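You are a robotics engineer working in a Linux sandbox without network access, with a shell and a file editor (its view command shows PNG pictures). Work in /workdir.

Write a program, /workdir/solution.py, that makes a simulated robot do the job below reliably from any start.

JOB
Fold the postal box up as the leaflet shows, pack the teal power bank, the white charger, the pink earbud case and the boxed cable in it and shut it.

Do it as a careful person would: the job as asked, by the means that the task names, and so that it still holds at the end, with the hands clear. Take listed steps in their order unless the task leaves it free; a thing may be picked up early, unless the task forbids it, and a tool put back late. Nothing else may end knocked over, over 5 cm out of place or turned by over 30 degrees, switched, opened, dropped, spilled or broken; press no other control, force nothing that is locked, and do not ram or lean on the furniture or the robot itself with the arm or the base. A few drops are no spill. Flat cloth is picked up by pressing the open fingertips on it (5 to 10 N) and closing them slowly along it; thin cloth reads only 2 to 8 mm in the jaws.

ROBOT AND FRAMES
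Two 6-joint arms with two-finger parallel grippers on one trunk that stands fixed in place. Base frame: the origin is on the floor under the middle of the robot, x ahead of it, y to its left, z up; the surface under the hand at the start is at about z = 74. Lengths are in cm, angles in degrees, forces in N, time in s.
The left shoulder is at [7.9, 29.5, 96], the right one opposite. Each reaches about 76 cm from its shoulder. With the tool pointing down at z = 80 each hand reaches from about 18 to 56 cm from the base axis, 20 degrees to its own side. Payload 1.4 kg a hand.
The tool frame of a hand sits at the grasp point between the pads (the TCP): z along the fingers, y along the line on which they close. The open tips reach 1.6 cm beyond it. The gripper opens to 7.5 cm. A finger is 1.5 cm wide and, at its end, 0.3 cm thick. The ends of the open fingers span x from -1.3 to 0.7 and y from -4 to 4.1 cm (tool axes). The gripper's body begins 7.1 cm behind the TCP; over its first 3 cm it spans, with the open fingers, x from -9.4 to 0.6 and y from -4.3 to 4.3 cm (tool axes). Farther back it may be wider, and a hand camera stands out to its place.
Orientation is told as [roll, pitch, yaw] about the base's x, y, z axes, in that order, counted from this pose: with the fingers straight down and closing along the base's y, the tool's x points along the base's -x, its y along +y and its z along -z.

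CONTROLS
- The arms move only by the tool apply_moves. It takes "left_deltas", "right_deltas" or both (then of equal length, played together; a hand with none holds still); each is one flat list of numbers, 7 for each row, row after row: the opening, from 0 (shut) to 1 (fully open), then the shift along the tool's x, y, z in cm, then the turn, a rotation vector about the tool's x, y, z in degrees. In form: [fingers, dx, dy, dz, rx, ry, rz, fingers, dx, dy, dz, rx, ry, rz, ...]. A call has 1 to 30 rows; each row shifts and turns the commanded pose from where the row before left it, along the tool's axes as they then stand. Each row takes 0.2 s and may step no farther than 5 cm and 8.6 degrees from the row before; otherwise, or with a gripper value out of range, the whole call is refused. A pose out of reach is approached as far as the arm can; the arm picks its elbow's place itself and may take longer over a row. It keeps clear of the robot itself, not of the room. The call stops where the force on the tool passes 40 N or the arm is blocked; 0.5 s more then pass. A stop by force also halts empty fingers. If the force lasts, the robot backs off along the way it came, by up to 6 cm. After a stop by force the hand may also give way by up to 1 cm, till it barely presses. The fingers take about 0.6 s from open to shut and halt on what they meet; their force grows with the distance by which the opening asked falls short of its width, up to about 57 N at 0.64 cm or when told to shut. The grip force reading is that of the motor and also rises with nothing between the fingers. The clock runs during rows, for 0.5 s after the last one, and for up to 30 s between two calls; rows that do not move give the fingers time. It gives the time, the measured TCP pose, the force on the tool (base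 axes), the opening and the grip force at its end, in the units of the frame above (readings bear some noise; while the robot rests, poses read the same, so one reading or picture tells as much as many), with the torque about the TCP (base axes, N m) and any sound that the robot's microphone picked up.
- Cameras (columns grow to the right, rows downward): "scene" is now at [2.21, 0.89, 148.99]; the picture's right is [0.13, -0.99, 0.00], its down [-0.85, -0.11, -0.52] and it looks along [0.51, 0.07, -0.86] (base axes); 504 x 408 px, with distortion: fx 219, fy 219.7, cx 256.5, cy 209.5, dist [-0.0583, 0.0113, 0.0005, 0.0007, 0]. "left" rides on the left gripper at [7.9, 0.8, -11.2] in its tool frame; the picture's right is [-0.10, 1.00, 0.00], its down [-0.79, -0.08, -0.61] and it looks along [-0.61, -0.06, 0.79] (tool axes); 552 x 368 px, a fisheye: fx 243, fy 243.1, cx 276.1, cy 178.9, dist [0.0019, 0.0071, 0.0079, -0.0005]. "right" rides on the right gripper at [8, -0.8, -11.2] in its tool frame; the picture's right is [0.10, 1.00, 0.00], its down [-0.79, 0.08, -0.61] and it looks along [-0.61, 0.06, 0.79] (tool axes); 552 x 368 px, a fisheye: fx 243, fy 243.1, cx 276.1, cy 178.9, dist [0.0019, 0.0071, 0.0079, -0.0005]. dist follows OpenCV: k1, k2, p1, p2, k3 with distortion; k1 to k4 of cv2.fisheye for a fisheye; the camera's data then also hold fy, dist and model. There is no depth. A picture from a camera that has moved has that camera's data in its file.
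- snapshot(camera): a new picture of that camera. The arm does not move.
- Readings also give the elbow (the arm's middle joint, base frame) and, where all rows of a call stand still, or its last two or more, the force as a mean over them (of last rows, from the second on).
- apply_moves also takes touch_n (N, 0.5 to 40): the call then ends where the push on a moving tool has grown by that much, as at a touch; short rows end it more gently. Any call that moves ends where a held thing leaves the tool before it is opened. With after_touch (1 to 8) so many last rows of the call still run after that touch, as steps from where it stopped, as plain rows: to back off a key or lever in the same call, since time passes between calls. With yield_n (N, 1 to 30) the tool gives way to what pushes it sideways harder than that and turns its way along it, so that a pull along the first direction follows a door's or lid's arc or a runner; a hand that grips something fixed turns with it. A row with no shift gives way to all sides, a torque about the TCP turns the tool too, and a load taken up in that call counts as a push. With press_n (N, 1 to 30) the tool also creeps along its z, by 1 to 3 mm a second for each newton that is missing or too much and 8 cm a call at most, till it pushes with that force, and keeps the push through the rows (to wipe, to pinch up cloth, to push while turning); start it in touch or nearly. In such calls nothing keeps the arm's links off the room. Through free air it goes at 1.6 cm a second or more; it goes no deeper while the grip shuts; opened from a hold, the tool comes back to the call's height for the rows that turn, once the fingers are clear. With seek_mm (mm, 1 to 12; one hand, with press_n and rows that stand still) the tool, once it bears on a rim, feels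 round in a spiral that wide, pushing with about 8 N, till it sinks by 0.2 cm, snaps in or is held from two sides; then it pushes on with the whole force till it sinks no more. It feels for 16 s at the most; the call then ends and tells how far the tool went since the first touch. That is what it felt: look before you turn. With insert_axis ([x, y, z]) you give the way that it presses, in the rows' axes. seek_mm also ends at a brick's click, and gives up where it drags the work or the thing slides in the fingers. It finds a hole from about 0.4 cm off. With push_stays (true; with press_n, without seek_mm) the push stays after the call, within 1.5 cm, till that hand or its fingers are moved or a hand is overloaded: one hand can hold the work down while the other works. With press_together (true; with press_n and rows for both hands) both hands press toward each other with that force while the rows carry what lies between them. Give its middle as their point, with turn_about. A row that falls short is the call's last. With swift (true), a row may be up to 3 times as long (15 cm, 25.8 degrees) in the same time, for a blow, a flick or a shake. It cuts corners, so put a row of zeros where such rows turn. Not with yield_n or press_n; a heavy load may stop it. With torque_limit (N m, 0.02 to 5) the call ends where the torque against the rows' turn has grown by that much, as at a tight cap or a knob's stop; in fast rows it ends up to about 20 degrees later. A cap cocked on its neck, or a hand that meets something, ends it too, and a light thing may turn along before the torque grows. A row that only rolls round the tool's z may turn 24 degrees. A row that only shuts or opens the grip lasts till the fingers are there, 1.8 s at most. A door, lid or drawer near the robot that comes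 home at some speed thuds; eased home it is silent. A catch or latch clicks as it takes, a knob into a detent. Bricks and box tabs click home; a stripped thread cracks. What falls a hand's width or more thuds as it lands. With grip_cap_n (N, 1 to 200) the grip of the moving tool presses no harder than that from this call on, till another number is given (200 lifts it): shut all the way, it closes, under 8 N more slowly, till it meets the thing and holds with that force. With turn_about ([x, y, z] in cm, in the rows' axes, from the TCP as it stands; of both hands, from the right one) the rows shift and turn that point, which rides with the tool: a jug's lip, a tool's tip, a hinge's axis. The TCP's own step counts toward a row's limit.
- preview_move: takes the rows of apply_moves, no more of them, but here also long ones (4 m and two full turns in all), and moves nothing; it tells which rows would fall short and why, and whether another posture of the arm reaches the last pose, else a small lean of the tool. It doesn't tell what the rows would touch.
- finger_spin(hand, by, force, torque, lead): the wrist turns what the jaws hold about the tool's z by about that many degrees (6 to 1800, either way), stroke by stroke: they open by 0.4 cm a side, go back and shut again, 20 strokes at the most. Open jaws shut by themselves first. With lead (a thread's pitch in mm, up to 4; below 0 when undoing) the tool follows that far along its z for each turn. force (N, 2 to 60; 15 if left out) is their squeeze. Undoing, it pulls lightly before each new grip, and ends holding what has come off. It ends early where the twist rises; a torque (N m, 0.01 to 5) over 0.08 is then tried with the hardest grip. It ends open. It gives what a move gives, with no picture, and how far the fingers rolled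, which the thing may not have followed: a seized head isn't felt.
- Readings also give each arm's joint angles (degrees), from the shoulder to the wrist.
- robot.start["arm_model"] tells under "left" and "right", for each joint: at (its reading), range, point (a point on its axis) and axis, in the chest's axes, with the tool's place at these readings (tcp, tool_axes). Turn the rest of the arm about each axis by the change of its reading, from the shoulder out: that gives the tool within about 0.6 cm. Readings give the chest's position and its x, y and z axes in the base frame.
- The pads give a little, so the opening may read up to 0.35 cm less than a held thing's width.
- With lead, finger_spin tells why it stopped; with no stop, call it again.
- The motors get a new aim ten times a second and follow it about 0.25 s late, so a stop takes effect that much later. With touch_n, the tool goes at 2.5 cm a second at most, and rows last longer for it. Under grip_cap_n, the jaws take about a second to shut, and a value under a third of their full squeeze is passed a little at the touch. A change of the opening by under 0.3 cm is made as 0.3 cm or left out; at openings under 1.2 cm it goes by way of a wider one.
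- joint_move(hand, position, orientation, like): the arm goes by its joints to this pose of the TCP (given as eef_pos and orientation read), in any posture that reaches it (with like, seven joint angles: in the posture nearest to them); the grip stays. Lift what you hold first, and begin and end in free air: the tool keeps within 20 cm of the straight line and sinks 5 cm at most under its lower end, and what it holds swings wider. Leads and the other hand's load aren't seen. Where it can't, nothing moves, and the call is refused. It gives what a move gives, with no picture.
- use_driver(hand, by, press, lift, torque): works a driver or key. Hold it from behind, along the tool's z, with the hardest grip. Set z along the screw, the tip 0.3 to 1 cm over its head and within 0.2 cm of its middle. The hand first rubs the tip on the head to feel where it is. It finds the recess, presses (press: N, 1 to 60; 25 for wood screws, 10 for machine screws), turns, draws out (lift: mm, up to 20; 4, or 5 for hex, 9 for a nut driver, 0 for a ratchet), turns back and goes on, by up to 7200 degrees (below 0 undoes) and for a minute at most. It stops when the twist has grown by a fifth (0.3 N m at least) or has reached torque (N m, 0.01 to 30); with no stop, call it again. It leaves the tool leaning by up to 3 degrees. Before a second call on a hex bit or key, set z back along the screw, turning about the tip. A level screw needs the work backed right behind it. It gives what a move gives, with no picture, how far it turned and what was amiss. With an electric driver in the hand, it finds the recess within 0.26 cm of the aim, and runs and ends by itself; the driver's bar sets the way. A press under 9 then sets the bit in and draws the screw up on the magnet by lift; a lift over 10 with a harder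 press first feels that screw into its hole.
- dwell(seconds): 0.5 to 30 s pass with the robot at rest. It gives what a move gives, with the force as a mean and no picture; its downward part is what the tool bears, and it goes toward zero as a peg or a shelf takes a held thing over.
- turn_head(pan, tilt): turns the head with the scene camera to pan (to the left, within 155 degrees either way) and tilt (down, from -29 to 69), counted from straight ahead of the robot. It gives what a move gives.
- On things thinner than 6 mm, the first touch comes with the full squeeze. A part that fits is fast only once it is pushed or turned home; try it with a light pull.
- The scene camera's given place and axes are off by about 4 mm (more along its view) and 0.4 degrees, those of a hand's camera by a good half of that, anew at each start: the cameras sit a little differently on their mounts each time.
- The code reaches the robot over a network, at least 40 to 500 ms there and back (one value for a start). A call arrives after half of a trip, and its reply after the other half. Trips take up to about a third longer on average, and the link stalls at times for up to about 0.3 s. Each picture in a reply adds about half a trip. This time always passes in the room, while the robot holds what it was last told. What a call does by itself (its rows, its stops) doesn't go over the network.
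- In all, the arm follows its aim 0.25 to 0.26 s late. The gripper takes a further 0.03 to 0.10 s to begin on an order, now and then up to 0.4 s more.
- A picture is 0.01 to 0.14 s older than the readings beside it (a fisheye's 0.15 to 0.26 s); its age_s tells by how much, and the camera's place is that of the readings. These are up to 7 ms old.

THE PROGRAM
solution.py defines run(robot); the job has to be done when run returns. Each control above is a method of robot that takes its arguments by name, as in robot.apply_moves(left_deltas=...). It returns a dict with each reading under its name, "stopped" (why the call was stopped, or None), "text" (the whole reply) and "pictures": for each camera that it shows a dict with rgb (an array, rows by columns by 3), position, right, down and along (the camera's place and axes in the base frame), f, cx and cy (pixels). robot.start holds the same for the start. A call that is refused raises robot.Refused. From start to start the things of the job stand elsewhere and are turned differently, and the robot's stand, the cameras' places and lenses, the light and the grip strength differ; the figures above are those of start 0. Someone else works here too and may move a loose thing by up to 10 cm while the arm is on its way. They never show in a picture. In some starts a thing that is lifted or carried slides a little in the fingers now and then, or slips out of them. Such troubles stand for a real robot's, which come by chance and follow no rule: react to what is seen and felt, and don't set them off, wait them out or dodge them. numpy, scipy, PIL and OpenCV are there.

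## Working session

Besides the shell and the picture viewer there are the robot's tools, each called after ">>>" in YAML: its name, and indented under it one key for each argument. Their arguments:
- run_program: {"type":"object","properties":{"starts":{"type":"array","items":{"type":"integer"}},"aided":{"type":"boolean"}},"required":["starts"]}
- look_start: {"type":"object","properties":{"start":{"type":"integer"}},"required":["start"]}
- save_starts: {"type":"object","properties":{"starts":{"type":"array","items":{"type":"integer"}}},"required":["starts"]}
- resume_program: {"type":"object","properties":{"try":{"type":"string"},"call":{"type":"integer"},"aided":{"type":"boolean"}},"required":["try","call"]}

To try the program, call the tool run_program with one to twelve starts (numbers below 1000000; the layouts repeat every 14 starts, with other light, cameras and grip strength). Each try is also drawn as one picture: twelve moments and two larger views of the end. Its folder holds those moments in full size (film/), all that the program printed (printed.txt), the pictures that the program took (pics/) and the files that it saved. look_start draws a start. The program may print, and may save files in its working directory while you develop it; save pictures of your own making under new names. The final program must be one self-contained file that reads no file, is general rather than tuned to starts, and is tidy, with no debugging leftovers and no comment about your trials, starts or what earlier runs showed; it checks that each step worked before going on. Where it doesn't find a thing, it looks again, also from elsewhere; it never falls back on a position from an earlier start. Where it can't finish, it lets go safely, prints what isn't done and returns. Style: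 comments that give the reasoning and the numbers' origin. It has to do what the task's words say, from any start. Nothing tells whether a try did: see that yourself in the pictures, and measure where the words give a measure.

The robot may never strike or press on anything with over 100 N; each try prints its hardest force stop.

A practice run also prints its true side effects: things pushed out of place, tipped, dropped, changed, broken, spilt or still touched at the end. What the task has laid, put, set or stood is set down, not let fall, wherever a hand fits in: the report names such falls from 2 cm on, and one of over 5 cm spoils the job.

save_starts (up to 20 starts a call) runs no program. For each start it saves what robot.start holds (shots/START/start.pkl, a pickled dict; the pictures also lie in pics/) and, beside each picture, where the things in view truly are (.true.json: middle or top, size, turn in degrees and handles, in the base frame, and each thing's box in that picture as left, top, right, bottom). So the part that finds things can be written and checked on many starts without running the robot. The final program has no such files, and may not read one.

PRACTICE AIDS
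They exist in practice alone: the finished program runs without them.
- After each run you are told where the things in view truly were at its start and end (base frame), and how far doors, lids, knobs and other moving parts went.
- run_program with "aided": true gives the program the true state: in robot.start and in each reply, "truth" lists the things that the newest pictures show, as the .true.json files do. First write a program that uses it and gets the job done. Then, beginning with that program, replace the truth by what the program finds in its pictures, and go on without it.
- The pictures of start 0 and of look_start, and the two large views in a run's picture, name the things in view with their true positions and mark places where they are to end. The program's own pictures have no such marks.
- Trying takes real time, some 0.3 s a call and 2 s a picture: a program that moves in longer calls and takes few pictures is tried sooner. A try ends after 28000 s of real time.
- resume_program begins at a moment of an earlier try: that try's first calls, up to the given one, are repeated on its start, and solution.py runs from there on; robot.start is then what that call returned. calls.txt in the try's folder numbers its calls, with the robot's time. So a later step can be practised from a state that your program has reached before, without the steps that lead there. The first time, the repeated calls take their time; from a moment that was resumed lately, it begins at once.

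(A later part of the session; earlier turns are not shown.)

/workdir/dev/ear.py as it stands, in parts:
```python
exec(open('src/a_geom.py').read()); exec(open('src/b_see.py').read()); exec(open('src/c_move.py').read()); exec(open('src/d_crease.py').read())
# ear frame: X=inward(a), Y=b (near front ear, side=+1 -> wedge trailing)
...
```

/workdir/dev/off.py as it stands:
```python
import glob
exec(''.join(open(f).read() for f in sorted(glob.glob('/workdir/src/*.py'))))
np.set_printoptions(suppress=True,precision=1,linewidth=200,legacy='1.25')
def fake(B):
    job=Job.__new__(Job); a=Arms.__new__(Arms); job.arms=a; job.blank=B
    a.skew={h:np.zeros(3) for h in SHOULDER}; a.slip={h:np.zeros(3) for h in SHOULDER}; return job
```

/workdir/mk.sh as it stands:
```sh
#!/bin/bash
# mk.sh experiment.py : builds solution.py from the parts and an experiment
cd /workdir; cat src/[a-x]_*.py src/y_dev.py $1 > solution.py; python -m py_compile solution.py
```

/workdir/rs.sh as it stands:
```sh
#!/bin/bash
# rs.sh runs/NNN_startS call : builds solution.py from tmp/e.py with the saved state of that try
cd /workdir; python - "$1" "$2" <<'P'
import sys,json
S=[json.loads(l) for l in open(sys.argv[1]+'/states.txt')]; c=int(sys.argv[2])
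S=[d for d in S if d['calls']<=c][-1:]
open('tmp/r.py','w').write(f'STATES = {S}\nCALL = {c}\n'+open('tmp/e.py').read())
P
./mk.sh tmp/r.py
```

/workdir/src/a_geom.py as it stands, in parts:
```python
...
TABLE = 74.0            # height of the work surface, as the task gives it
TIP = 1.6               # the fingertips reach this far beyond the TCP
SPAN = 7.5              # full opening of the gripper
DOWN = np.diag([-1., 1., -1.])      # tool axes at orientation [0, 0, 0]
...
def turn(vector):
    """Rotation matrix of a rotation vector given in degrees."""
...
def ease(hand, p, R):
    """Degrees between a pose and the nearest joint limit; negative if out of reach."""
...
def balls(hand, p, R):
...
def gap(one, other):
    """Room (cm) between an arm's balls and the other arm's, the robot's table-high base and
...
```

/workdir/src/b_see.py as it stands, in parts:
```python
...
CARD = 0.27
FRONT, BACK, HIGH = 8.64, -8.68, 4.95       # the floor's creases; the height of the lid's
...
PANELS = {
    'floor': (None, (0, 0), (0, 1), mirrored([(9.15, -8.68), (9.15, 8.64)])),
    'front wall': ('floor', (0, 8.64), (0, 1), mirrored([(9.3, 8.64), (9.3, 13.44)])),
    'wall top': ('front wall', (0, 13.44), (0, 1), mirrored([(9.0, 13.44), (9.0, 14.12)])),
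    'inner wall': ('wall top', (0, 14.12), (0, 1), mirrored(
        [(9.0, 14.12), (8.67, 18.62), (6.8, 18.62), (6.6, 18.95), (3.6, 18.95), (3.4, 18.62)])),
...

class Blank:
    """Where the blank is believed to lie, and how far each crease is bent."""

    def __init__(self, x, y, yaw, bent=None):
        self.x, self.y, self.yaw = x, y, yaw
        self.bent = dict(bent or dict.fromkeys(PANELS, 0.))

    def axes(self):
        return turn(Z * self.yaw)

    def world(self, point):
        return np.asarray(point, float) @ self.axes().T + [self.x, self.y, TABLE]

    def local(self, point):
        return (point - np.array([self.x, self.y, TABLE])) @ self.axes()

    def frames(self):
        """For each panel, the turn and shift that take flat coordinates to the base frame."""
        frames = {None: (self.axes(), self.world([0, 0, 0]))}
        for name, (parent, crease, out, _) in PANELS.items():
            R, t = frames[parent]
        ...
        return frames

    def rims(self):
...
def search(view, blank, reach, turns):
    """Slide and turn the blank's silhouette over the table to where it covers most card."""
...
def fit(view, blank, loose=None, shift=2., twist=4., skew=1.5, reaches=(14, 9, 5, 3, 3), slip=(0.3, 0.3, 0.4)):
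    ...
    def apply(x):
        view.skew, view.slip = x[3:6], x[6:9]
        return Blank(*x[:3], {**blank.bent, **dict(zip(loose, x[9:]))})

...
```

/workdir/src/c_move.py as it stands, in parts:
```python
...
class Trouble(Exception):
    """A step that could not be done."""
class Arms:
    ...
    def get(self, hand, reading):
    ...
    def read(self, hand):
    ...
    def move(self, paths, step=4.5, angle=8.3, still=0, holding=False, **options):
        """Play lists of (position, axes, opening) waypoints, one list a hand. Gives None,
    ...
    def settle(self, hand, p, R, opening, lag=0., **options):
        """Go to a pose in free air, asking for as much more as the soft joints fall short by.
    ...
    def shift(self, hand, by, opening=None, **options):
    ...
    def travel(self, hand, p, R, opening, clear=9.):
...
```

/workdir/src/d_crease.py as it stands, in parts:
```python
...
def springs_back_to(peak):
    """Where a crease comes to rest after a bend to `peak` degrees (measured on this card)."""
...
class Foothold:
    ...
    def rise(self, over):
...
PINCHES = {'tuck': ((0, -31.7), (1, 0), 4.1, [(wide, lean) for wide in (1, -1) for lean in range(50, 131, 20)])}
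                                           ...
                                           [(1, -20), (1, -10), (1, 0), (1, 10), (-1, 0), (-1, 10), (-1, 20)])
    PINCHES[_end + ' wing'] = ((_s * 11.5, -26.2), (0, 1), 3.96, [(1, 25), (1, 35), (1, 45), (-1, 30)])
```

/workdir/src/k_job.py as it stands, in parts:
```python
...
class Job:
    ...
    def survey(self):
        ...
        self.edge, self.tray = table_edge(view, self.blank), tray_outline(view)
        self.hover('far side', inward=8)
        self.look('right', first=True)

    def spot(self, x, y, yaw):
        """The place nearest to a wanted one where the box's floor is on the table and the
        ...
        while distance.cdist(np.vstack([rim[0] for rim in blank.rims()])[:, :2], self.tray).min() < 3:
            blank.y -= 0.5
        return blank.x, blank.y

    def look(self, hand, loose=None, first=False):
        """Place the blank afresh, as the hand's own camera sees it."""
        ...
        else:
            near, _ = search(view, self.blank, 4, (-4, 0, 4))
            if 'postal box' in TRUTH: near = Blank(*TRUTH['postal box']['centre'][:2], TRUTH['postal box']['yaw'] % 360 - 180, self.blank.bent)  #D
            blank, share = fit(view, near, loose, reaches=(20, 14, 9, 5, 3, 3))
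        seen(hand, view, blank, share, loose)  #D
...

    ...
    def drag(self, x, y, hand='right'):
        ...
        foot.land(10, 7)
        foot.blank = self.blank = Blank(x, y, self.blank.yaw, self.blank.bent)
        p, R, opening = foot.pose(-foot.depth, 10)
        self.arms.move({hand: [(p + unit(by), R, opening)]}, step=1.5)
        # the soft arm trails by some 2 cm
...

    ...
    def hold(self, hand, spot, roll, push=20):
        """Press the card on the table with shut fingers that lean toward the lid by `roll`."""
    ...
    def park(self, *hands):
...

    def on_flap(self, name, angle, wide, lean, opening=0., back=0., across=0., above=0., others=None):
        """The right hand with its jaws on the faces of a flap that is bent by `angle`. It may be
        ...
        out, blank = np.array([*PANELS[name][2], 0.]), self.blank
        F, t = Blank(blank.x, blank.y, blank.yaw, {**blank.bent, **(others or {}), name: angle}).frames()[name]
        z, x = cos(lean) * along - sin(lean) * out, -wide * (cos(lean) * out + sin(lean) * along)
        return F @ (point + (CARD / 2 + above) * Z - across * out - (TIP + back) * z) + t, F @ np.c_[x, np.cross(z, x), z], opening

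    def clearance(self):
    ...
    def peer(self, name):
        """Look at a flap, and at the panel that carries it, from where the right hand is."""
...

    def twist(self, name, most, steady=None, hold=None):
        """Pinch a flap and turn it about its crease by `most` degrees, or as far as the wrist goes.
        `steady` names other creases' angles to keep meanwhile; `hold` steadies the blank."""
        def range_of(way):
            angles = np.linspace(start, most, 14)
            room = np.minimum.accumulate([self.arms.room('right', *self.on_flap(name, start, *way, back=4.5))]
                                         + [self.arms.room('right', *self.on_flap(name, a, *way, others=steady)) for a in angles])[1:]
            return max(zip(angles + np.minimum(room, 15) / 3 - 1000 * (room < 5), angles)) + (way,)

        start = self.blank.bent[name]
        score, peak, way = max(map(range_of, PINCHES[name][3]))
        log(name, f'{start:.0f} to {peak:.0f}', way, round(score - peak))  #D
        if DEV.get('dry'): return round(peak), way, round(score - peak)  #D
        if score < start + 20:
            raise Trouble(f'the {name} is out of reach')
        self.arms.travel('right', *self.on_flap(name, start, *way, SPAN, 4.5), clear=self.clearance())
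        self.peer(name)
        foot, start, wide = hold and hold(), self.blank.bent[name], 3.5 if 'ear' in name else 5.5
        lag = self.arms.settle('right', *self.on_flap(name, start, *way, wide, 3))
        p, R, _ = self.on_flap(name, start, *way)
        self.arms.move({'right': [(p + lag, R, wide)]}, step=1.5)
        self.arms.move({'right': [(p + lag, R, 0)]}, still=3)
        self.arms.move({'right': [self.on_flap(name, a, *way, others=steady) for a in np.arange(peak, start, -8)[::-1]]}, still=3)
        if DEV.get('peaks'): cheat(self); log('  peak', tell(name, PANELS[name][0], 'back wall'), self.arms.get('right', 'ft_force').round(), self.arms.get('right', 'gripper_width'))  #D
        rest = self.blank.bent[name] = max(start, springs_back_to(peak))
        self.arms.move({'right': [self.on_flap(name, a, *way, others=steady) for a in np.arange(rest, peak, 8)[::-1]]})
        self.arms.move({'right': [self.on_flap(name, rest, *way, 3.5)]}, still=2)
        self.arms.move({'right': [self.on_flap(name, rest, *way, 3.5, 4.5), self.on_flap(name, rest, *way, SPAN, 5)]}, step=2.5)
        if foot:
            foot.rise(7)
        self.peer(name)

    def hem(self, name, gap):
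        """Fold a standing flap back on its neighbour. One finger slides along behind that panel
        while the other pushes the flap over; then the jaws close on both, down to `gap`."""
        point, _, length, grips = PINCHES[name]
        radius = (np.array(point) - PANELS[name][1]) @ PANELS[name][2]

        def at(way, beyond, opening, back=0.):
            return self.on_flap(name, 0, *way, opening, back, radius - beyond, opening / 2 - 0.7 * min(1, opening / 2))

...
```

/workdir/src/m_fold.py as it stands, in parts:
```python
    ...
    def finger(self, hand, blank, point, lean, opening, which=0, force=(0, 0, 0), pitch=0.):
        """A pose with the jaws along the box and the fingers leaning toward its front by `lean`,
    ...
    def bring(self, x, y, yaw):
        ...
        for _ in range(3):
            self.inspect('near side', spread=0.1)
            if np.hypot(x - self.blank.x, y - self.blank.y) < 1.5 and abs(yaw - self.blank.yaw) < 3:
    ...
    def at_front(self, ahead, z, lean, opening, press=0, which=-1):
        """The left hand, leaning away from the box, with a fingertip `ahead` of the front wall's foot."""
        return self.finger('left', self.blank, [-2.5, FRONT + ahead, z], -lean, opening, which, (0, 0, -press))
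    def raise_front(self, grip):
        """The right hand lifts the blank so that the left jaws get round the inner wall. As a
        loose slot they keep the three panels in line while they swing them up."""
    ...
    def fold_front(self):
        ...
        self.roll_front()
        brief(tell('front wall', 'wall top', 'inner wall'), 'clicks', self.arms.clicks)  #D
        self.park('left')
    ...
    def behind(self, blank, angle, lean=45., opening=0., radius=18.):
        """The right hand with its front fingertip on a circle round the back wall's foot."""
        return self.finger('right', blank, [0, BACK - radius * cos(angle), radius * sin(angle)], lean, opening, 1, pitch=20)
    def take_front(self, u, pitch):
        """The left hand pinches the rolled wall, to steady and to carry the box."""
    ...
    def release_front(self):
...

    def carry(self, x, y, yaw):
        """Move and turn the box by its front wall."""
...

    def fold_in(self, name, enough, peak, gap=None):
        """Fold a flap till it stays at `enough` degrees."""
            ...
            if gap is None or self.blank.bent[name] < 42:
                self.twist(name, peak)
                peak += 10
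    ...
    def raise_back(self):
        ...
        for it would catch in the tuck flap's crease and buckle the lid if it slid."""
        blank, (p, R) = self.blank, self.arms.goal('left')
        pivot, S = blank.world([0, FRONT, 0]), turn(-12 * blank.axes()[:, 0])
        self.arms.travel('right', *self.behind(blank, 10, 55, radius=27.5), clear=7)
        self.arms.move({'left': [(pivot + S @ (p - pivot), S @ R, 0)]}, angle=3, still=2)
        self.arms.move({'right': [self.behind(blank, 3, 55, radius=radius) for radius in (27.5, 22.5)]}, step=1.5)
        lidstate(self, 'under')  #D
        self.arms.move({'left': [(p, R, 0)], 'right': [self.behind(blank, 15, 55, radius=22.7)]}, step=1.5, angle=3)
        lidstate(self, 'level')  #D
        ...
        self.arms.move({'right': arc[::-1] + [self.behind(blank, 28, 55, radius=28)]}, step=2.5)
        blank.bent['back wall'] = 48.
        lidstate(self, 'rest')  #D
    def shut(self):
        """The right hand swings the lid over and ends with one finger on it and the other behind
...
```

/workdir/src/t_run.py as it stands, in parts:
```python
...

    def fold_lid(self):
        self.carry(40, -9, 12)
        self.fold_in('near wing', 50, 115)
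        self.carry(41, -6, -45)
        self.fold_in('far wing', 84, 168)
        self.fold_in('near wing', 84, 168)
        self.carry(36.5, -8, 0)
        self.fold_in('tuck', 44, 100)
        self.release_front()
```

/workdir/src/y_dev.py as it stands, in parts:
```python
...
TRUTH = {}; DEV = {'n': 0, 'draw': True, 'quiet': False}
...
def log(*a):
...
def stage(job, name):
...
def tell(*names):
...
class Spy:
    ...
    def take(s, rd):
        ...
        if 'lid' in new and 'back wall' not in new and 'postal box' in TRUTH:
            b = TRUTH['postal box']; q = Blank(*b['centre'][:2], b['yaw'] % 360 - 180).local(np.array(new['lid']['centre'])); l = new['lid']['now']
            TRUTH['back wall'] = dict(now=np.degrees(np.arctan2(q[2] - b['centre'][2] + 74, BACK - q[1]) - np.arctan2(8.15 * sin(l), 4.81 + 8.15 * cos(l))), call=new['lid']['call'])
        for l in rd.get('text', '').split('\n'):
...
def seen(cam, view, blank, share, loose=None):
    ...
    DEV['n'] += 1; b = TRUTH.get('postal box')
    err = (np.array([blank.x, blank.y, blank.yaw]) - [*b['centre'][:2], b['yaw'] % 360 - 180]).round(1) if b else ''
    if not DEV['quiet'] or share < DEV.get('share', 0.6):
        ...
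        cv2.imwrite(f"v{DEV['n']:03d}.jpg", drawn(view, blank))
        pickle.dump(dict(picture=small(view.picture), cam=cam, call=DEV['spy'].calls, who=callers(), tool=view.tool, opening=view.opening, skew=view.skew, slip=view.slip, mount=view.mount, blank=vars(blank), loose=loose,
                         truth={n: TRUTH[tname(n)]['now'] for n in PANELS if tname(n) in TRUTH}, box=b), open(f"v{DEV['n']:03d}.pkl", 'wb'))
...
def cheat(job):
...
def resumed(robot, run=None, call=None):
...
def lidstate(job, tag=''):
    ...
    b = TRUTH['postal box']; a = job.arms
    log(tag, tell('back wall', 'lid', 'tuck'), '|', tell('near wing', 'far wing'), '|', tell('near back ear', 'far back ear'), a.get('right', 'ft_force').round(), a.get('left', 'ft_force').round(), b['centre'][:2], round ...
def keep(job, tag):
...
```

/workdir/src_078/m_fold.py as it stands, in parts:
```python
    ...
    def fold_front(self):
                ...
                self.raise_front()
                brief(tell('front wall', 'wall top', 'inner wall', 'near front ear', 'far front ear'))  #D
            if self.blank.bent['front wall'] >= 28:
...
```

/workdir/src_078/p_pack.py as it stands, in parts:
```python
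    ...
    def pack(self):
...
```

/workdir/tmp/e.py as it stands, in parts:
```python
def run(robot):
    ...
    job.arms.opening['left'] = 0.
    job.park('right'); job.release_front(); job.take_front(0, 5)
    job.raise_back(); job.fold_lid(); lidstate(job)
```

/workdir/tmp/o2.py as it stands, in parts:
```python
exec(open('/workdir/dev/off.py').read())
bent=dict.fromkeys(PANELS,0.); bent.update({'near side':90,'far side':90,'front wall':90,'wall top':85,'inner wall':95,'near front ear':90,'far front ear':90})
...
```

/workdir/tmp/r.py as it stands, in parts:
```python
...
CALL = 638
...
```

View /workdir/tmp/o.png

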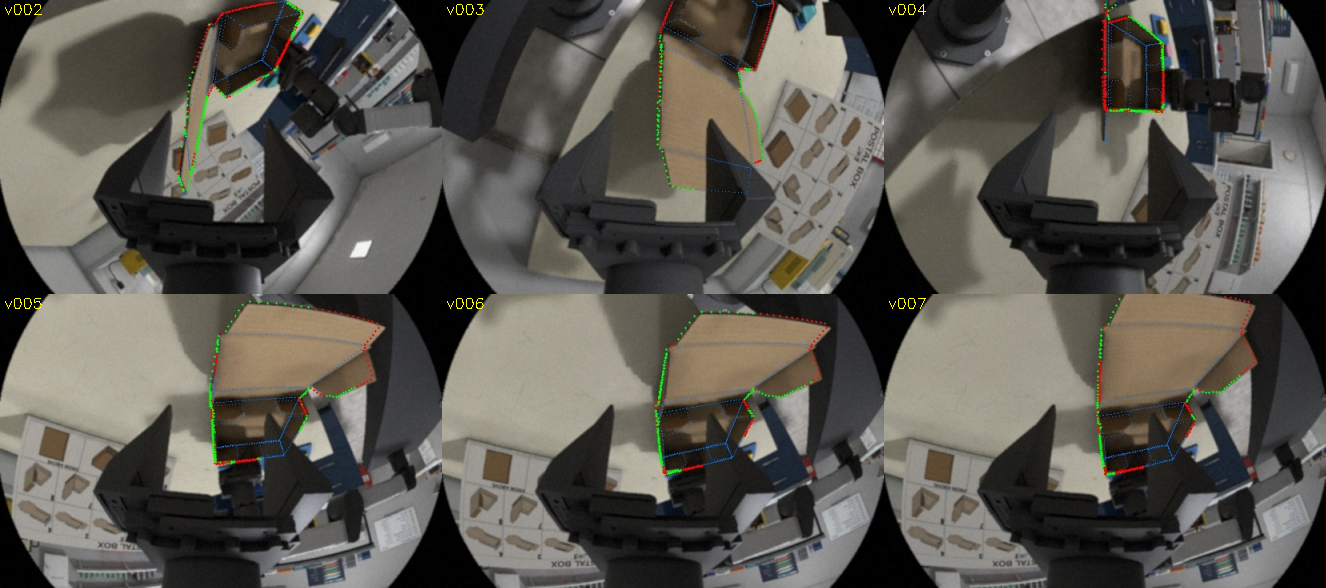

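```bash
cd /workdir && python - <<'P'
s=open('src/k_job.py').read()
a=s.index("    def twist"); b=s.index("    def hem")
s=s[:a]+'''    def twist(self, name, most, steady=None, hold=None):
        """Pinch a flap and turn it about its crease by `most` degrees, or as far as the wrist goes.
        `steady` names angles to which other creases are taken meanwhile; `hold` steadies the blank."""
        def turned(angle, way):
            share = np.clip((angle - start) / 40, 0, 1)
            others = {n: share * a + (1 - share) * self.blank.bent[n] for n, a in (steady or {}).items()}
            # the lid would buckle at its two hinges if it weren't kept taut
            return self.on_flap(name, angle, *way, others=others, pull=0.8 * share * ('wing' in name))

        def range_of(way):
            angles = np.linspace(start, most, 14)
            room = np.minimum.accumulate([self.arms.room('right', *self.on_flap(name, start, *way, back=4.5))]
                                         + [self.arms.room('right', *turned(a, way)) for a in angles])[1:]
            return max(zip(angles + np.minimum(room, 15) / 3 - 1000 * (room < 4), angles)) + (way,)

        start = self.blank.bent[name]
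        score, peak, way = max(map(range_of, PINCHES[name][3]))
        log(name, f'{start:.0f} to {peak:.0f}', way, round(score - peak))  #D
        if DEV.get('dry'): return round(peak), way, round(3 * (score - peak))  #D
        if score < start + 20:
            raise Trouble(f'the {name} is out of reach')
        self.arms.travel('right', *self.on_flap(name, start, *way, SPAN, 4.5), clear=self.clearance())
        self.peer(name)
        foot, start, wide = hold and hold(), self.blank.bent[name], 3.5 if 'ear' in name else 5.5
        lag = self.arms.settle('right', *self.on_flap(name, start, *way, wide, 3))
        p, R, _ = self.on_flap(name, start, *way)
        self.arms.move({'right': [(p + lag, R, wide)]}, step=1.5)
        self.arms.move({'right': [(p + lag, R, 0)]}, still=3)
        self.arms.move({'right': [(p + lag, R, 0) for a in np.arange(peak, start, -8)[::-1] for p, R, _ in [turned(a, way)]]}, still=3)
        if DEV.get('peaks'): cheat(self); log('  peak', tell(name, PANELS[name][0], 'back wall'), self.arms.get('right', 'ft_force').round(), self.arms.get('right', 'gripper_width'))  #D
        rest = self.blank.bent[name] = max(start, springs_back_to(peak))
        back = [turned(a, way) for a in np.arange(peak, rest + 20, -8)] + [self.on_flap(name, rest, *way)]
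        self.arms.move({'right': [(p + lag, R, 0) for p, R, _ in back]})
        self.arms.shift('right', 0, 3.5, still=2)
        self.arms.move({'right': [self.on_flap(name, rest, *way, 3.5, 4.5), self.on_flap(name, rest, *way, SPAN, 5)]}, step=2.5)
        if foot:
            foot.rise(7)
        self.peer(name)

'''+s[b:]
s=s.replace("above=0., others=None):","above=0., others=None, pull=0.):").replace("- (TIP + back) * z) + t","- (TIP + back) * z - pull * Y) + t")
open('src/k_job.py','w').write(s)
s=open('src/m_fold.py').read()
s=s.replace("self.twist(name, peak)","self.twist(name, peak, {'back wall': 60, 'lid': 3} if 'wing' in name else None)")
s=s.replace("blank.bent['back wall'] = 48.","blank.bent.update({'back wall': 35., 'lid': 7.})")
open('src/m_fold.py','w').write(s)
P
cat > tmp/o.py <<'P'
exec(open('/workdir/dev/off.py').read())
DEV.update(dry=True, loud=False)
import os; os.chdir('/tmp')
bent=dict.fromkeys(PANELS,0.); bent.update({'near side':90,'far side':90,'front wall':90,'wall top':85,'inner wall':95,'near front ear':90,'far front ear':90})
ST={'back wall':60,'lid':3}
def J(bx,u,pitch,**b):
    B=Blank(*bx,{**bent,**{k.replace('_',' '):v for k,v in b.items()}}); job=fake(B)
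    L=job.finger('left',B,[u,FRONT-.35,2],0,0,pitch=pitch)
    job.arms.aimed={'left':L[:2],'right':(np.array([30,-35,95.]),DOWN)}
    print(' ',bx,'L',round(job.arms.room('left',*L[:2])),end=' '); return job
for u,pitch in ((-1,15),(0,20)):
    print(u,pitch)
    for bx in ((39,-12,0),(40,-14,0)):
        j=J(bx,u,pitch); print(*[(j.twist(n,100),j.hem(n,1)) for n in ('near back ear','far back ear')])
    for bx in ((40,-9,12),(40,-13,12),(41,-9,8)):
        j=J(bx,u,pitch,back_wall=33,lid=6); print(j.twist('near wing',115,ST))
    for bx in ((41,-6,-38),(43,-7,-38),(43,-11,-38),(43,-7,-30),(43,-11,-30),(45,-9,-35)):
        j=J(bx,u,pitch,back_wall=31,lid=6,near_wing=60); print(j.twist('far wing',168,ST),j.twist('near wing',168,ST),end=' '); j.blank.bent['far wing']=75; print(j.twist('far wing',168,ST))
    for bx in ((36.5,-8,0),(39,-8,0),(39,-12,0),(39,-8,-10)):
        j=J(bx,u,pitch,back_wall=31,lid=6); print(j.twist('tuck',100))
P
python tmp/o.py
```

```text
-1 15
  (39, -12, 0) L 26 ((100, (1, 10), 7), ((1, 10), 13)) ((100, (-1, 20), 15), ((-1, 20), 4))
  (40, -14, 0) L 30 ((100, (1, -20), 11), ((1, 10), 13)) ((100, (-1, 20), 15), ((-1, 20), 4))
  (40, -9, 12) L 24 (115, (-1, 30), 8)
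  (40, -13, 12) L 24 (115, (-1, 30), 8)
  (41, -9, 8) L 30 (115, (-1, 30), -2996)
  (41, -6, -38) L 50 (168, (1, 25), 9) (168, (1, 45), -3000) (168, (1, 35), 15)
  (43, -7, -38) L 45 (168, (1, 25), 5) (93, (1, 45), 4) (168, (1, 35), 15)
  (43, -11, -38) L 34 (168, (1, 25), -3004) (168, (1, 45), -3000) (168, (1, 45), 15)
  (43, -7, -30) L 47 (168, (1, 25), -3011) (168, (1, 35), 8) (168, (1, 45), 12)
  (43, -11, -30) L 41 (168, (1, 25), -3024) (168, (1, 35), 8) (168, (-1, 30), 14)
  (45, -9, -35) L 34 (168, (1, 25), -3008) (168, (1, 25), 8) (168, (1, 45), 13)
  (36.5, -8, 0) L 16 (100, (1, 70), 13)
  (39, -8, 0) L 26 (100, (1, 50), 15)
  (39, -12, 0) L 26 (100, (1, 50), 15)
  (39, -8, -10) L 32 (100, (1, 70), 15)
0 20
  (39, -12, 0) L 26 ((100, (1, 0), 8), ((1, 10), 12)) ((100, (-1, 20), 15), ((-1, 20), 5))
  (40, -14, 0) L 30 ((100, (1, -20), 11), ((1, 10), 12)) ((100, (-1, 20), 15), ((-1, 20), 5))
  (40, -9, 12) L 24 (115, (-1, 30), 8)
  (40, -13, 12) L 24 (115, (-1, 30), 8)
  (41, -9, 8) L 30 (115, (-1, 30), -2996)
  (41, -6, -38) L 58 (168, (1, 25), 9) (168, (1, 45), -3000) (168, (1, 35), 15)
  (43, -7, -38) L 53 (168, (1, 25), 5) (93, (1, 45), 4) (168, (1, 45), 15)
  (43, -11, -38) L 42 (168, (1, 25), -3004) (168, (1, 45), -3000) (168, (1, 45), 15)
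  (43, -7, -30) L 56 (168, (1, 25), -3011) (168, (1, 35), 8) (168, (1, 45), 12)
  (43, -11, -30) L 48 (168, (1, 25), -3024) (168, (1, 35), 8) (168, (-1, 30), 14)
  (45, -9, -35) L 43 (168, (1, 25), -3008) (168, (1, 25), 8) (168, (1, 45), 13)
  (36.5, -8, 0) L 16 (100, (1, 70), 13)
  (39, -8, 0) L 26 (100, (1, 50), 15)
  (39, -12, 0) L 26 (100, (1, 50), 15)
  (39, -8, -10) L 33 (100, (1, 70), 15)
```

```bash
cd /workdir && python - <<'P'
s=open('src/b_see.py').read()
a=s.index("class Blank:"); b=s.index("    def frames(self):")
s=s[:a]+'''class Blank:
    """Where the blank is believed to lie, how far each crease is bent, and how far it is
    tipped over the floor's front edge."""

    def __init__(self, x, y, yaw, bent=None, tilt=0.):
        self.x, self.y, self.yaw, self.tilt = x, y, yaw, tilt
        self.bent = dict(bent or dict.fromkeys(PANELS, 0.))
        self.R = turn(Z * yaw) @ turn(-X * tilt)
        self.origin = [x, y, TABLE] + FRONT * (turn(Z * yaw) - self.R)[:, 1]

    def axes(self):
        return self.R

    def world(self, point):
        return np.asarray(point, float) @ self.R.T + self.origin

    def local(self, point):
        return (point - self.origin) @ self.R

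'''+s[b:]
s=s.replace("return Blank(*x[:3], {**blank.bent, **dict(zip(loose, x[9:]))})","return Blank(*x[:3], {**blank.bent, **dict(zip(loose, x[9:]))}, blank.tilt)")
open('src/b_see.py','w').write(s)
s=open('src/k_job.py').read()
s=s.replace("""            blank.y -= 0.5
""","""            blank = Blank(blank.x, blank.y - 0.5, yaw, blank.bent)
""")
s=s.replace("Blank(blank.x, blank.y, blank.yaw, {**blank.bent, **(others or {}), name: angle})","Blank(blank.x, blank.y, blank.yaw, {**blank.bent, **(others or {}), name: angle}, blank.tilt)")
s=s.replace("""            near, _ = search(view, self.blank, 4, (-4, 0, 4))
            if 'postal box' in TRUTH: near = Blank(*TRUTH['postal box']['centre'][:2], TRUTH['postal box']['yaw'] % 360 - 180, self.blank.bent)  #D
""","""            near = true_blank(self.blank)  #D
""")
open('src/k_job.py','w').write(s)
s=open('src/y_dev.py').read()
s+='''
def true_blank(B=None):
    b = TRUTH['postal box']; yaw = b['yaw'] % 360 - 180; tilt = float(b['tilt']) if b['tilt'] > 2.5 else 0.
    c = np.array(b['centre']) - Blank(0, 0, yaw, None, tilt).world([0, 0, CARD / 2])
    return Blank(c[0], c[1], yaw, B and B.bent, tilt)
'''
s=s.replace("q = Blank(*b['centre'][:2], b['yaw'] % 360 - 180).local(np.array(new['lid']['centre']))","B = true_blank(); q = (np.array(new['lid']['centre']) - b['centre']) @ B.R").replace("q[2] - b['centre'][2] + 74, BACK","q[2], BACK")
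s=s.replace("[*b['centre'][:2], b['yaw'] % 360 - 180]).round(1) if b else ''","[(t := true_blank()).x, t.y, t.yaw]).round(1) if b else ''")
s=s.replace("blank=vars(blank)","blank=dict(x=blank.x, y=blank.y, yaw=blank.yaw, bent=blank.bent, tilt=blank.tilt)")
open('src/y_dev.py','w').write(s)
P
cat > tmp/o.py <<'P'
exec(open('/workdir/dev/off.py').read())
DEV.update(dry=True, loud=False)
import os; os.chdir('/tmp')
bent=dict.fromkeys(PANELS,0.); bent.update({'near side':90,'far side':90,'front wall':90,'wall top':85,'inner wall':95,'near front ear':90,'far front ear':90})
ST={'back wall':42,'lid':5}
def J(bx,u,pitch,tilt,**b):
    B=Blank(*bx,{**bent,**{k.replace('_',' '):v for k,v in b.items()}},tilt); job=fake(B)
    L=job.finger('left',B,[u,FRONT-.35,2],0,0,pitch=pitch)
    job.arms.aimed={'left':L[:2],'right':(np.array([30,-35,95.]),DOWN)}
    print(' ',bx,'L',round(job.arms.room('left',*L[:2])),end=' '); return job
f=lambda r:f'{r[0]}/{r[1][0]*r[1][1]}/{r[2] if r[2]>-99 else "X"}'
for tilt in (20,32):
    print(tilt)
    for bx in [(x,y,w) for x,y in ((39,-7),(39,-12),(43,-10)) for w in (-15,-30,-42)]:
        j=J(bx,0,18,tilt,back_wall=35,lid=7); print(f(j.twist('far wing',168,ST)),f(j.twist('near wing',168,ST)),f(j.twist('tuck',100)))
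P
python tmp/o.py
```

```text
20
  (39, -7, -15) L 42 168/25/X 52/-30/11 77/50/5
  (39, -7, -30) L 59 168/45/X 168/25/5 46/50/9
  (39, -7, -42) L 50 168/25/X 168/25/7 31/70/6
  (39, -12, -15) L 42 168/25/X 168/35/X 92/50/4
  (39, -12, -30) L 59 168/45/X 26/-30/15 62/50/4
  (39, -12, -42) L 45 168/25/X 168/25/7 38/50/5
  (43, -10, -15) L 58 168/-30/X 78/-30/4 85/50/12
  (43, -10, -30) L 52 168/25/X 103/25/5 62/50/4
  (43, -10, -42) L 27 168/25/X 168/25/6 38/-50/8
32
  (39, -7, -15) L 45 168/-30/X 39/25/6 38/50/8
  (39, -7, -30) L 56 168/25/X 26/25/6 23/-50/5
  (39, -7, -42) L 45 168/35/X 168/25/X 100/90/X
  (39, -12, -15) L 45 168/-30/X 39/25/7 54/50/5
  (39, -12, -30) L 58 168/25/X 26/25/6 23/50/11
  (39, -12, -42) L 40 168/35/X 168/25/X 15/50/4
  (43, -10, -15) L 61 168/-30/X 39/-30/9 54/50/4
  (43, -10, -30) L 52 168/-30/X 26/25/10 31/-50/6
  (43, -10, -42) L 12 168/25/X 13/25/8 15/-50/7
```

```bash
cd /workdir && cat > tmp/o3.py <<'P'
exec(open('/workdir/dev/off.py').read())
import itertools,sys
bent=dict.fromkeys(PANELS,0.); bent.update({'back wall':33,'lid':6})
B0=Blank(0,0,0,bent); job=fake(B0)
def path(n,way,a0,a1,bw):
    P=[job.on_flap(n,a0,*way,back=4.5)[:2]]
    for a in np.linspace(a0,a1,8):
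        s=np.clip((a-a0)/40,0,1); P.append(job.on_flap(n,a,*way,others={'back wall':33+s*(bw-33)})[:2])
    return [(p-[0,0,TABLE],R) for p,R in P]
L0=job.finger('left',B0,[0,FRONT-.35,2],0,0,pitch=18); L0=(L0[0]-[0,0,TABLE],L0[1])
def score(P,B,floor):
    L=(B.world(L0[0]),B.R@L0[1]); m=ease('left',*L)/2; lb=balls('left',*L)
    for p,R in P:
        q=(B.world(p),B.R@R); m=min(m,ease('right',*q))
        if m<floor: return m
        m=min(m,4*gap(balls('right',*q),lb))
    return m
n,a0=sys.argv[1],float(sys.argv[2])
PS={(w,bw):path(n,w,a0,166,bw) for w in [(1,5),(1,15),(1,25),(1,35),(1,45)] for bw in (36,48,60)}
for tilt in (0,8,16):
    res=[]
    for x,y,yaw in itertools.product((39,42,45),(-4,-8,-12),(-20,-30,-40,-50)):
        B=Blank(x,y,yaw,None,tilt); best=(-99,)
        for k,P in PS.items(): best=max(best,(round(score(P,B,max(best[0],2))),k))
        res.append((best[0],(x,y,yaw),best[1]))
    print(n,a0,'tilt',tilt); 
    for y in (-4,-8,-12): print('   ',*[str(r).replace(' ','') for r in sorted(res,reverse=True) if r[1][1]==y][:4])
P
(python tmp/o3.py 'far wing' 0 > tmp/a.txt & python tmp/o3.py 'near wing' 0 > tmp/b.txt; python tmp/o3.py 'near wing' 60 >> tmp/b.txt; wait); cat tmp/a.txt tmp/b.txt
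```

```text
far wing 0.0 tilt 0
    (25,(39,-4,-40),((1,15),60)) (22,(42,-4,-40),((1,15),60)) (20,(45,-4,-50),((1,25),48)) (19,(42,-4,-50),((1,25),36))
    (21,(42,-8,-50),((1,25),60)) (18,(39,-8,-40),((1,15),60)) (17,(39,-8,-50),((1,25),60)) (16,(42,-8,-40),((1,15),60))
    (19,(39,-12,-50),((1,15),60)) (11,(42,-12,-50),((1,25),60)) (8,(39,-12,-40),((1,15),60)) (6,(42,-12,-40),((1,15),60))
far wing 0.0 tilt 8
    (24,(39,-4,-40),((1,15),48)) (23,(39,-4,-50),((1,15),48)) (22,(42,-4,-40),((1,15),60)) (22,(42,-4,-50),((1,25),36))
    (23,(39,-8,-50),((1,15),48)) (18,(42,-8,-50),((1,15),60)) (17,(39,-8,-40),((1,15),48)) (14,(42,-8,-40),((1,15),48))
    (18,(39,-12,-50),((1,15),48)) (8,(39,-12,-40),((1,15),60)) (5,(42,-12,-40),((1,5),60)) (5,(42,-12,-50),((1,25),48))
far wing 0.0 tilt 16
    (23,(39,-4,-50),((1,15),60)) (22,(39,-4,-40),((1,5),48)) (19,(42,-4,-40),((1,5),48)) (19,(42,-4,-50),((1,15),60))
    (21,(39,-8,-50),((1,5),48)) (13,(42,-8,-50),((1,15),60)) (13,(39,-8,-40),((1,5),48)) (11,(42,-8,-40),((1,15),36))
    (15,(39,-12,-50),((1,5),48)) (6,(39,-12,-40),((1,15),60)) (3,(42,-12,-40),((1,15),36)) (1,(45,-12,-30),((1,5),60))
near wing 0.0 tilt 0
    (2,(42,-4,-20),((1,45),60)) (2,(39,-4,-30),((1,5),60)) (1,(42,-4,-30),((1,15),60)) (0,(45,-4,-40),((1,5),60))
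    (0,(45,-8,-30),((1,35),60)) (0,(42,-8,-20),((1,45),60)) (-1,(42,-8,-30),((1,5),60)) (-6,(45,-8,-40),((1,5),60))
    (1,(45,-12,-20),((1,35),60)) (-1,(45,-12,-30),((1,35),60)) (-3,(45,-12,-50),((1,45),60)) (-3,(42,-12,-20),((1,45),60))
near wing 0.0 tilt 8
    (12,(45,-4,-50),((1,5),60)) (6,(45,-4,-40),((1,25),48)) (6,(42,-4,-40),((1,25),60)) (5,(42,-4,-50),((1,5),60))
    (5,(42,-8,-50),((1,5),60)) (3,(42,-8,-40),((1,25),60)) (3,(39,-8,-50),((1,25),48)) (2,(45,-8,-20),((1,45),60))
    (2,(42,-12,-50),((1,35),60)) (1,(39,-12,-50),((1,35),60)) (0,(45,-12,-40),((1,45),60)) (-1,(42,-12,-20),((1,45),60))
near wing 0.0 tilt 16
    (24,(42,-4,-40),((1,15),60)) (20,(45,-4,-40),((1,25),36)) (20,(39,-4,-40),((1,25),48)) (20,(39,-4,-50),((1,15),48))
    (21,(42,-8,-40),((1,25),36)) (20,(39,-8,-50),((1,15),60)) (17,(39,-8,-40),((1,25),36)) (14,(45,-8,-40),((1,45),60))
    (15,(39,-12,-50),((1,15),48)) (10,(42,-12,-40),((1,35),48)) (9,(39,-12,-40),((1,25),60)) (1,(45,-12,-30),((1,15),60))
near wing 60.0 tilt 0
    (22,(45,-4,-20),((1,25),60)) (18,(45,-4,-30),((1,35),48)) (17,(45,-4,-40),((1,45),36)) (15,(42,-4,-20),((1,45),48))
    (18,(45,-8,-30),((1,45),36)) (17,(45,-8,-20),((1,25),36)) (13,(45,-8,-40),((1,45),48)) (12,(42,-8,-20),((1,25),60))
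    (14,(45,-12,-30),((1,45),60)) (11,(45,-12,-20),((1,35),60)) (11,(42,-12,-30),((1,45),60)) (6,(42,-12,-20),((1,25),60))
near wing 60.0 tilt 8
    (30,(42,-4,-20),((1,15),60)) (29,(45,-4,-20),((1,35),60)) (26,(45,-4,-30),((1,35),60)) (23,(42,-4,-30),((1,35),60))
    (25,(42,-8,-20),((1,15),36)) (24,(45,-8,-20),((1,15),36)) (23,(45,-8,-30),((1,35),36)) (22,(42,-8,-30),((1,15),60))
    (21,(42,-12,-30),((1,45),60)) (17,(45,-12,-20),((1,25),60)) (16,(45,-12,-30),((1,25),48)) (15,(42,-12,-20),((1,45),36))
near wing 60.0 tilt 16
    (30,(45,-4,-20),((1,5),36)) (29,(42,-4,-30),((1,5),60)) (28,(42,-4,-20),((1,5),36)) (26,(45,-4,-30),((1,15),60))
    (25,(42,-8,-30),((1,15),36)) (24,(45,-8,-20),((1,25),60)) (24,(45,-8,-30),((1,15),60)) (23,(42,-8,-40),((1,15),60))
    (22,(42,-12,-30),((1,15),60)) (18,(45,-12,-20),((1,5),48)) (18,(45,-12,-30),((1,25),60)) (18,(39,-12,-30),((1,15),36))
```

```bash
cd /workdir && python - <<'P'
s=open('src/m_fold.py').read()
a=s.index("    def carry"); b=s.index("    def fold_in")
s=s[:a]+'''    def carried(self, blank):
        """The pose in which the left hand, which has the front wall, holds the box as `blank`."""
        p, R = self.arms.goal('left')
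        return blank.world(self.blank.local(p)), blank.axes() @ self.blank.axes().T @ R, 0

    def carry(self, x, y, yaw, tilt=0.):
        """Move, turn and tip the box by its front wall."""
        goal = Blank(*self.spot(x, y, yaw), yaw, self.blank.bent, tilt)
        (p, R, _), (q, S, _) = self.arms.goal('left') + (0,), self.carried(goal)
        self.arms.move({'left': [(p + 0.4 * Z, R, 0), (q + 0.4 * Z, S, 0), (q, S, 0)]}, step=1.5, angle=3, still=2)
        self.blank = goal

'''+s[b:]
s=s.replace("""        blank, (p, R) = self.blank, self.arms.goal('left')
        pivot, S = blank.world([0, FRONT, 0]), turn(-12 * blank.axes()[:, 0])
""","""        blank = self.blank
        level, tipped = self.carried(blank), self.carried(Blank(blank.x, blank.y, blank.yaw, tilt=12))
""").replace("[(pivot + S @ (p - pivot), S @ R, 0)]","[tipped]").replace("{'left': [(p, R, 0)], 'right'","{'left': [level], 'right'")
s=s.replace("{'back wall': 60, 'lid': 3}","{'back wall': 48, 'lid': 4}")
open('src/m_fold.py','w').write(s)
s=open('src/d_crease.py').read()
s=s.replace("[(1, 25), (1, 35), (1, 45), (-1, 30)]","[(1, 10), (1, 18), (1, 26), (1, 34)]")
open('src/d_crease.py','w').write(s)
s=open('src/k_job.py').read()
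s=s.replace("angles + np.minimum(room, 15) / 3 - 1000","angles + np.minimum(room, 12) / 3 - 1000")
open('src/k_job.py','w').write(s)
s=open('src/t_run.py').read()
a=s.index("    def fold_lid")
s=s[:a]+'''    def fold_lid(self):
        self.carry(39, -5, -46, 19)
        self.fold_in('far wing', 84, 168)
        self.fold_in('near wing', 84, 168)
        self.park('right')
        self.carry(36.5, -8, 0)
        self.fold_in('tuck', 44, 100)
        self.release_front()
'''
s=s.replace("take_front(0, 5)","take_front(0, 18)")
open('src/t_run.py','w').write(s)
P
sed -i 's/take_front(0, 5)/take_front(0, 18)/' tmp/e.py; ./rs.sh runs/091_start9 638
```

```text
(no output)
```

>>> resume_program:
  try: "091_start9"
  call: 638
  aided: true

```text
start 9: the program ran to its end; ended at 810 s after 155 calls; force stops 0; side effects: none; picture: runs/095_start9/film.png
truly, at the start (base frame, cm): postal box middle [44.7, -12.9, 74.1], turned 174.0 degrees; teal power bank middle [60.9, 16.0, 75.7], turned 163.0 degrees; postal box inside top [44.7, -13.1, 74.3], turned 174.0 degrees; white charger middle [53.3, 18.3, 75.7], turned 163.0 degrees; pink earbud case middle [46.2, 20.6, 75.7], turned 163.0 degrees; boxed cable middle [38.6, 23.0, 75.6], turned 163.0 degrees; postal box right side middle [33.2, -11.7, 74.1], turned to 0.0 degrees (shut 90.0, open 0.0); postal box right front ear middle [34.4, -0.5, 74.1], turned to -0.0 degrees (shut 90.0, open 0.0); work tray middle [49.8, 19.9, 74.3], turned 163.0 degrees; postal box right back ear middle [32.1, -22.7, 74.1], turned to 0.0 degrees (shut 90.0, open 0.0); postal box front wall middle [45.9, -1.9, 74.1], turned to -0.0 degrees (shut 90.0, open 0.0); postal box wall top middle [46.2, 0.8,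 74.1], turned to -0.0 degrees (shut 90.0, open 0.0); postal box inner wall middle [46.5, 3.5, 74.1], turned to 0.0 degrees (shut 90.0, open 0.0); postal box back wall middle [43.6, -23.9, 74.1], turned to -0.0 degrees (shut 90.0, open 0.0); postal box right lid wing middle [31.9, -33.6, 74.1], turned to 0.0 degrees (shut 90.0, open 0.0); postal box left side middle [56.2, -14.1, 74.1], turned to 0.0 degrees (shut 90.0, open 0.0)
truly, at the end (base frame, cm): postal box middle [34.3, -8.9, 74.1], turned 178.0 degrees; teal power bank middle [60.9, 16.0, 75.7], turned 163.0 degrees; postal box inside top [34.3, -9.1, 74.3], turned 178.0 degrees; white charger middle [53.3, 18.3, 75.7], turned 163.0 degrees; pink earbud case middle [46.2, 20.6, 75.7], turned 163.0 degrees; boxed cable middle [38.6, 23.0, 75.6], turned 163.0 degrees; postal box wall top middle [34.6, -0.6, 79.0], turned to 85.5 degrees (shut 90.0, open 0.0); postal box inner wall middle [34.6, -1.0, 76.6], turned to 93.6 degrees (shut 90.0, open 0.0); postal box front wall middle [34.6, -0.3, 76.6], turned to 89.4 degrees (shut 90.0, open 0.0); postal box lid flap middle [33.4, -34.6, 88.7], turned to 49.0 degrees (shut 90.0, open 0.0); postal box right front ear middle [28.4, -0.4, 76.6], turned to 89.6 degrees (shut 90.0, open 0.0); postal box right lid wing middle [25.0, -26.9, 83.3], turned to 89.5 degrees (shut 90.0, open 0.0); postal box lid middle [33.7, -28.1, 81.7], turned to 6.8 degrees (shut 90.0, open 0.0); postal box left side middle [43.4, -9.3, 76.6], turned to 90.7 degrees (shut 90.0, open 0.0); postal box right side middle [25.2, -8.6, 76.6], turned to 90.0 degrees (shut 90.0, open 0.0); postal box left lid wing middle [42.4, -27.5, 83.3], turned to 88.6 degrees (shut 90.0, open 0.0)
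truly, parts that move: postal box right side turns from 90 (shut) to 0 (open) degrees: 0 at the start, 0 to 90.6 on the way, 90 at the end; postal box right front ear turns from 90 (shut) to 0 (open) degrees: -0 at the start, -0 to 89.9 on the way, 89.6 at the end; postal box right back ear turns from 90 (shut) to 0 (open) degrees: 0 at the start, 0 to 90.7 on the way, 90.1 at the end; postal box front wall turns from 90 (shut) to 0 (open) degrees: -0 at the start, -0 to 90.5 on the way, 89.4 at the end; postal box wall top turns from 90 (shut) to 0 (open) degrees: -0 at the start, -0 to 86.7 on the way, 85.5 at the end; postal box inner wall turns from 90 (shut) to 0 (open) degrees: 0 at the start, 0 to 103.3 on the way, 93.6 at the end; postal box back wall turns from 90 (shut) to 0 (open) degrees: -0 at the start, -0 to 37.2 on the way, 37.2 at the end; postal box right lid wing turns from 90 (shut) to 0 (open) degrees: 0 at the start, 0 to 155.5 on the way, 89.5 at the end
under -1,-1,0 | 0,0 | 91,91? [-0. -1. -1.] [ 2. -2.  2.] [39.3, -11.2] 0 8
level 9,11,1 | 0,0 | 91?,91? [ 0. -3. -2.] [-1.  3.  2.] [39.6, -11.3] -1 2
up 89,24,0 | 0,0 | 91?,91? [ 0. -1.  1.] [-0.  2.  3.] [39.6, -11.3] -1 2
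rest 35,8,0 | 0?,0? | 90,91 [-2.  3.  1.] [-1.  4.  3.] [39.6, -11.4] -1 2
== far wing call 671
far wing 0 to 168 (1, 10) 4
  peak 152,8,38 [ 2. -1.  1.] 0.2
far wing 83 to 178 (1, 18) 4
  peak 155,4,37 [ 3. -2.  1.] 0.5
== near wing call 717
near wing 0 to 168 (1, 18) 4
   STOP settle<twist<fold_in right hand OOR: row 1 (row 1: the arm would meet the robot's body; short by 0.7 cm and 1.0 degrees)
  peak 153,6,41 [-1.  2.  1.] 0.2
near wing 84 to 178 (1, 10) 4
  peak 156,4,40 [-2.  2. -1.] 0.4
== tuck call 766
tuck -5 to 100 (1, 50) 4
  peak 94,9,32 [ 1.  2. -1.] 0.2
   STOP twist<fold_in<fold_lid right hand OOR: row 1 (row 1: the arm would meet the robot's body; short by 0.5 cm and 0.0 degrees)
32,7,49 | 90,89 | 90?,91? [ 0. -0. -1.] [ 1.  0. -1.] [34.3, -8.9] -2
```

```bash
cd /workdir && python - <<'P'
s=open('src/t_run.py').read()
s=s.replace("""        self.carry(36.5, -8, 0)
        self.fold_in('tuck', 44, 100)
""","""        self.carry(39, -8, 0)
        self.fold_in('tuck', 44, 100)
        self.carry(36.5, -8, 0)
""").replace("84, 168","86, 178")
open('src/t_run.py','w').write(s)
P
cat > tmp/e.py <<'P'
def run(robot):
    DEV.update(loud=True, steps=False, maxstops=3, maxcalls=CALL + 320, peaks=True)
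    job = resumed(robot, call=CALL); DEV['quiet'] = True; DEV['share'] = 0
    job.park('right')
    job.arms.travel('left', *job.at_front(7, 10, 30, SPAN)); job.look('left')
    job.pack()
    stage(job, 'shut'); job.shut(); job.park('left', 'right'); lidstate(job)
P
tail -1 runs/095_start9/calls.txt; ./rs.sh runs/095_start9 793
```

```text
793 809.5 s snapshot
```

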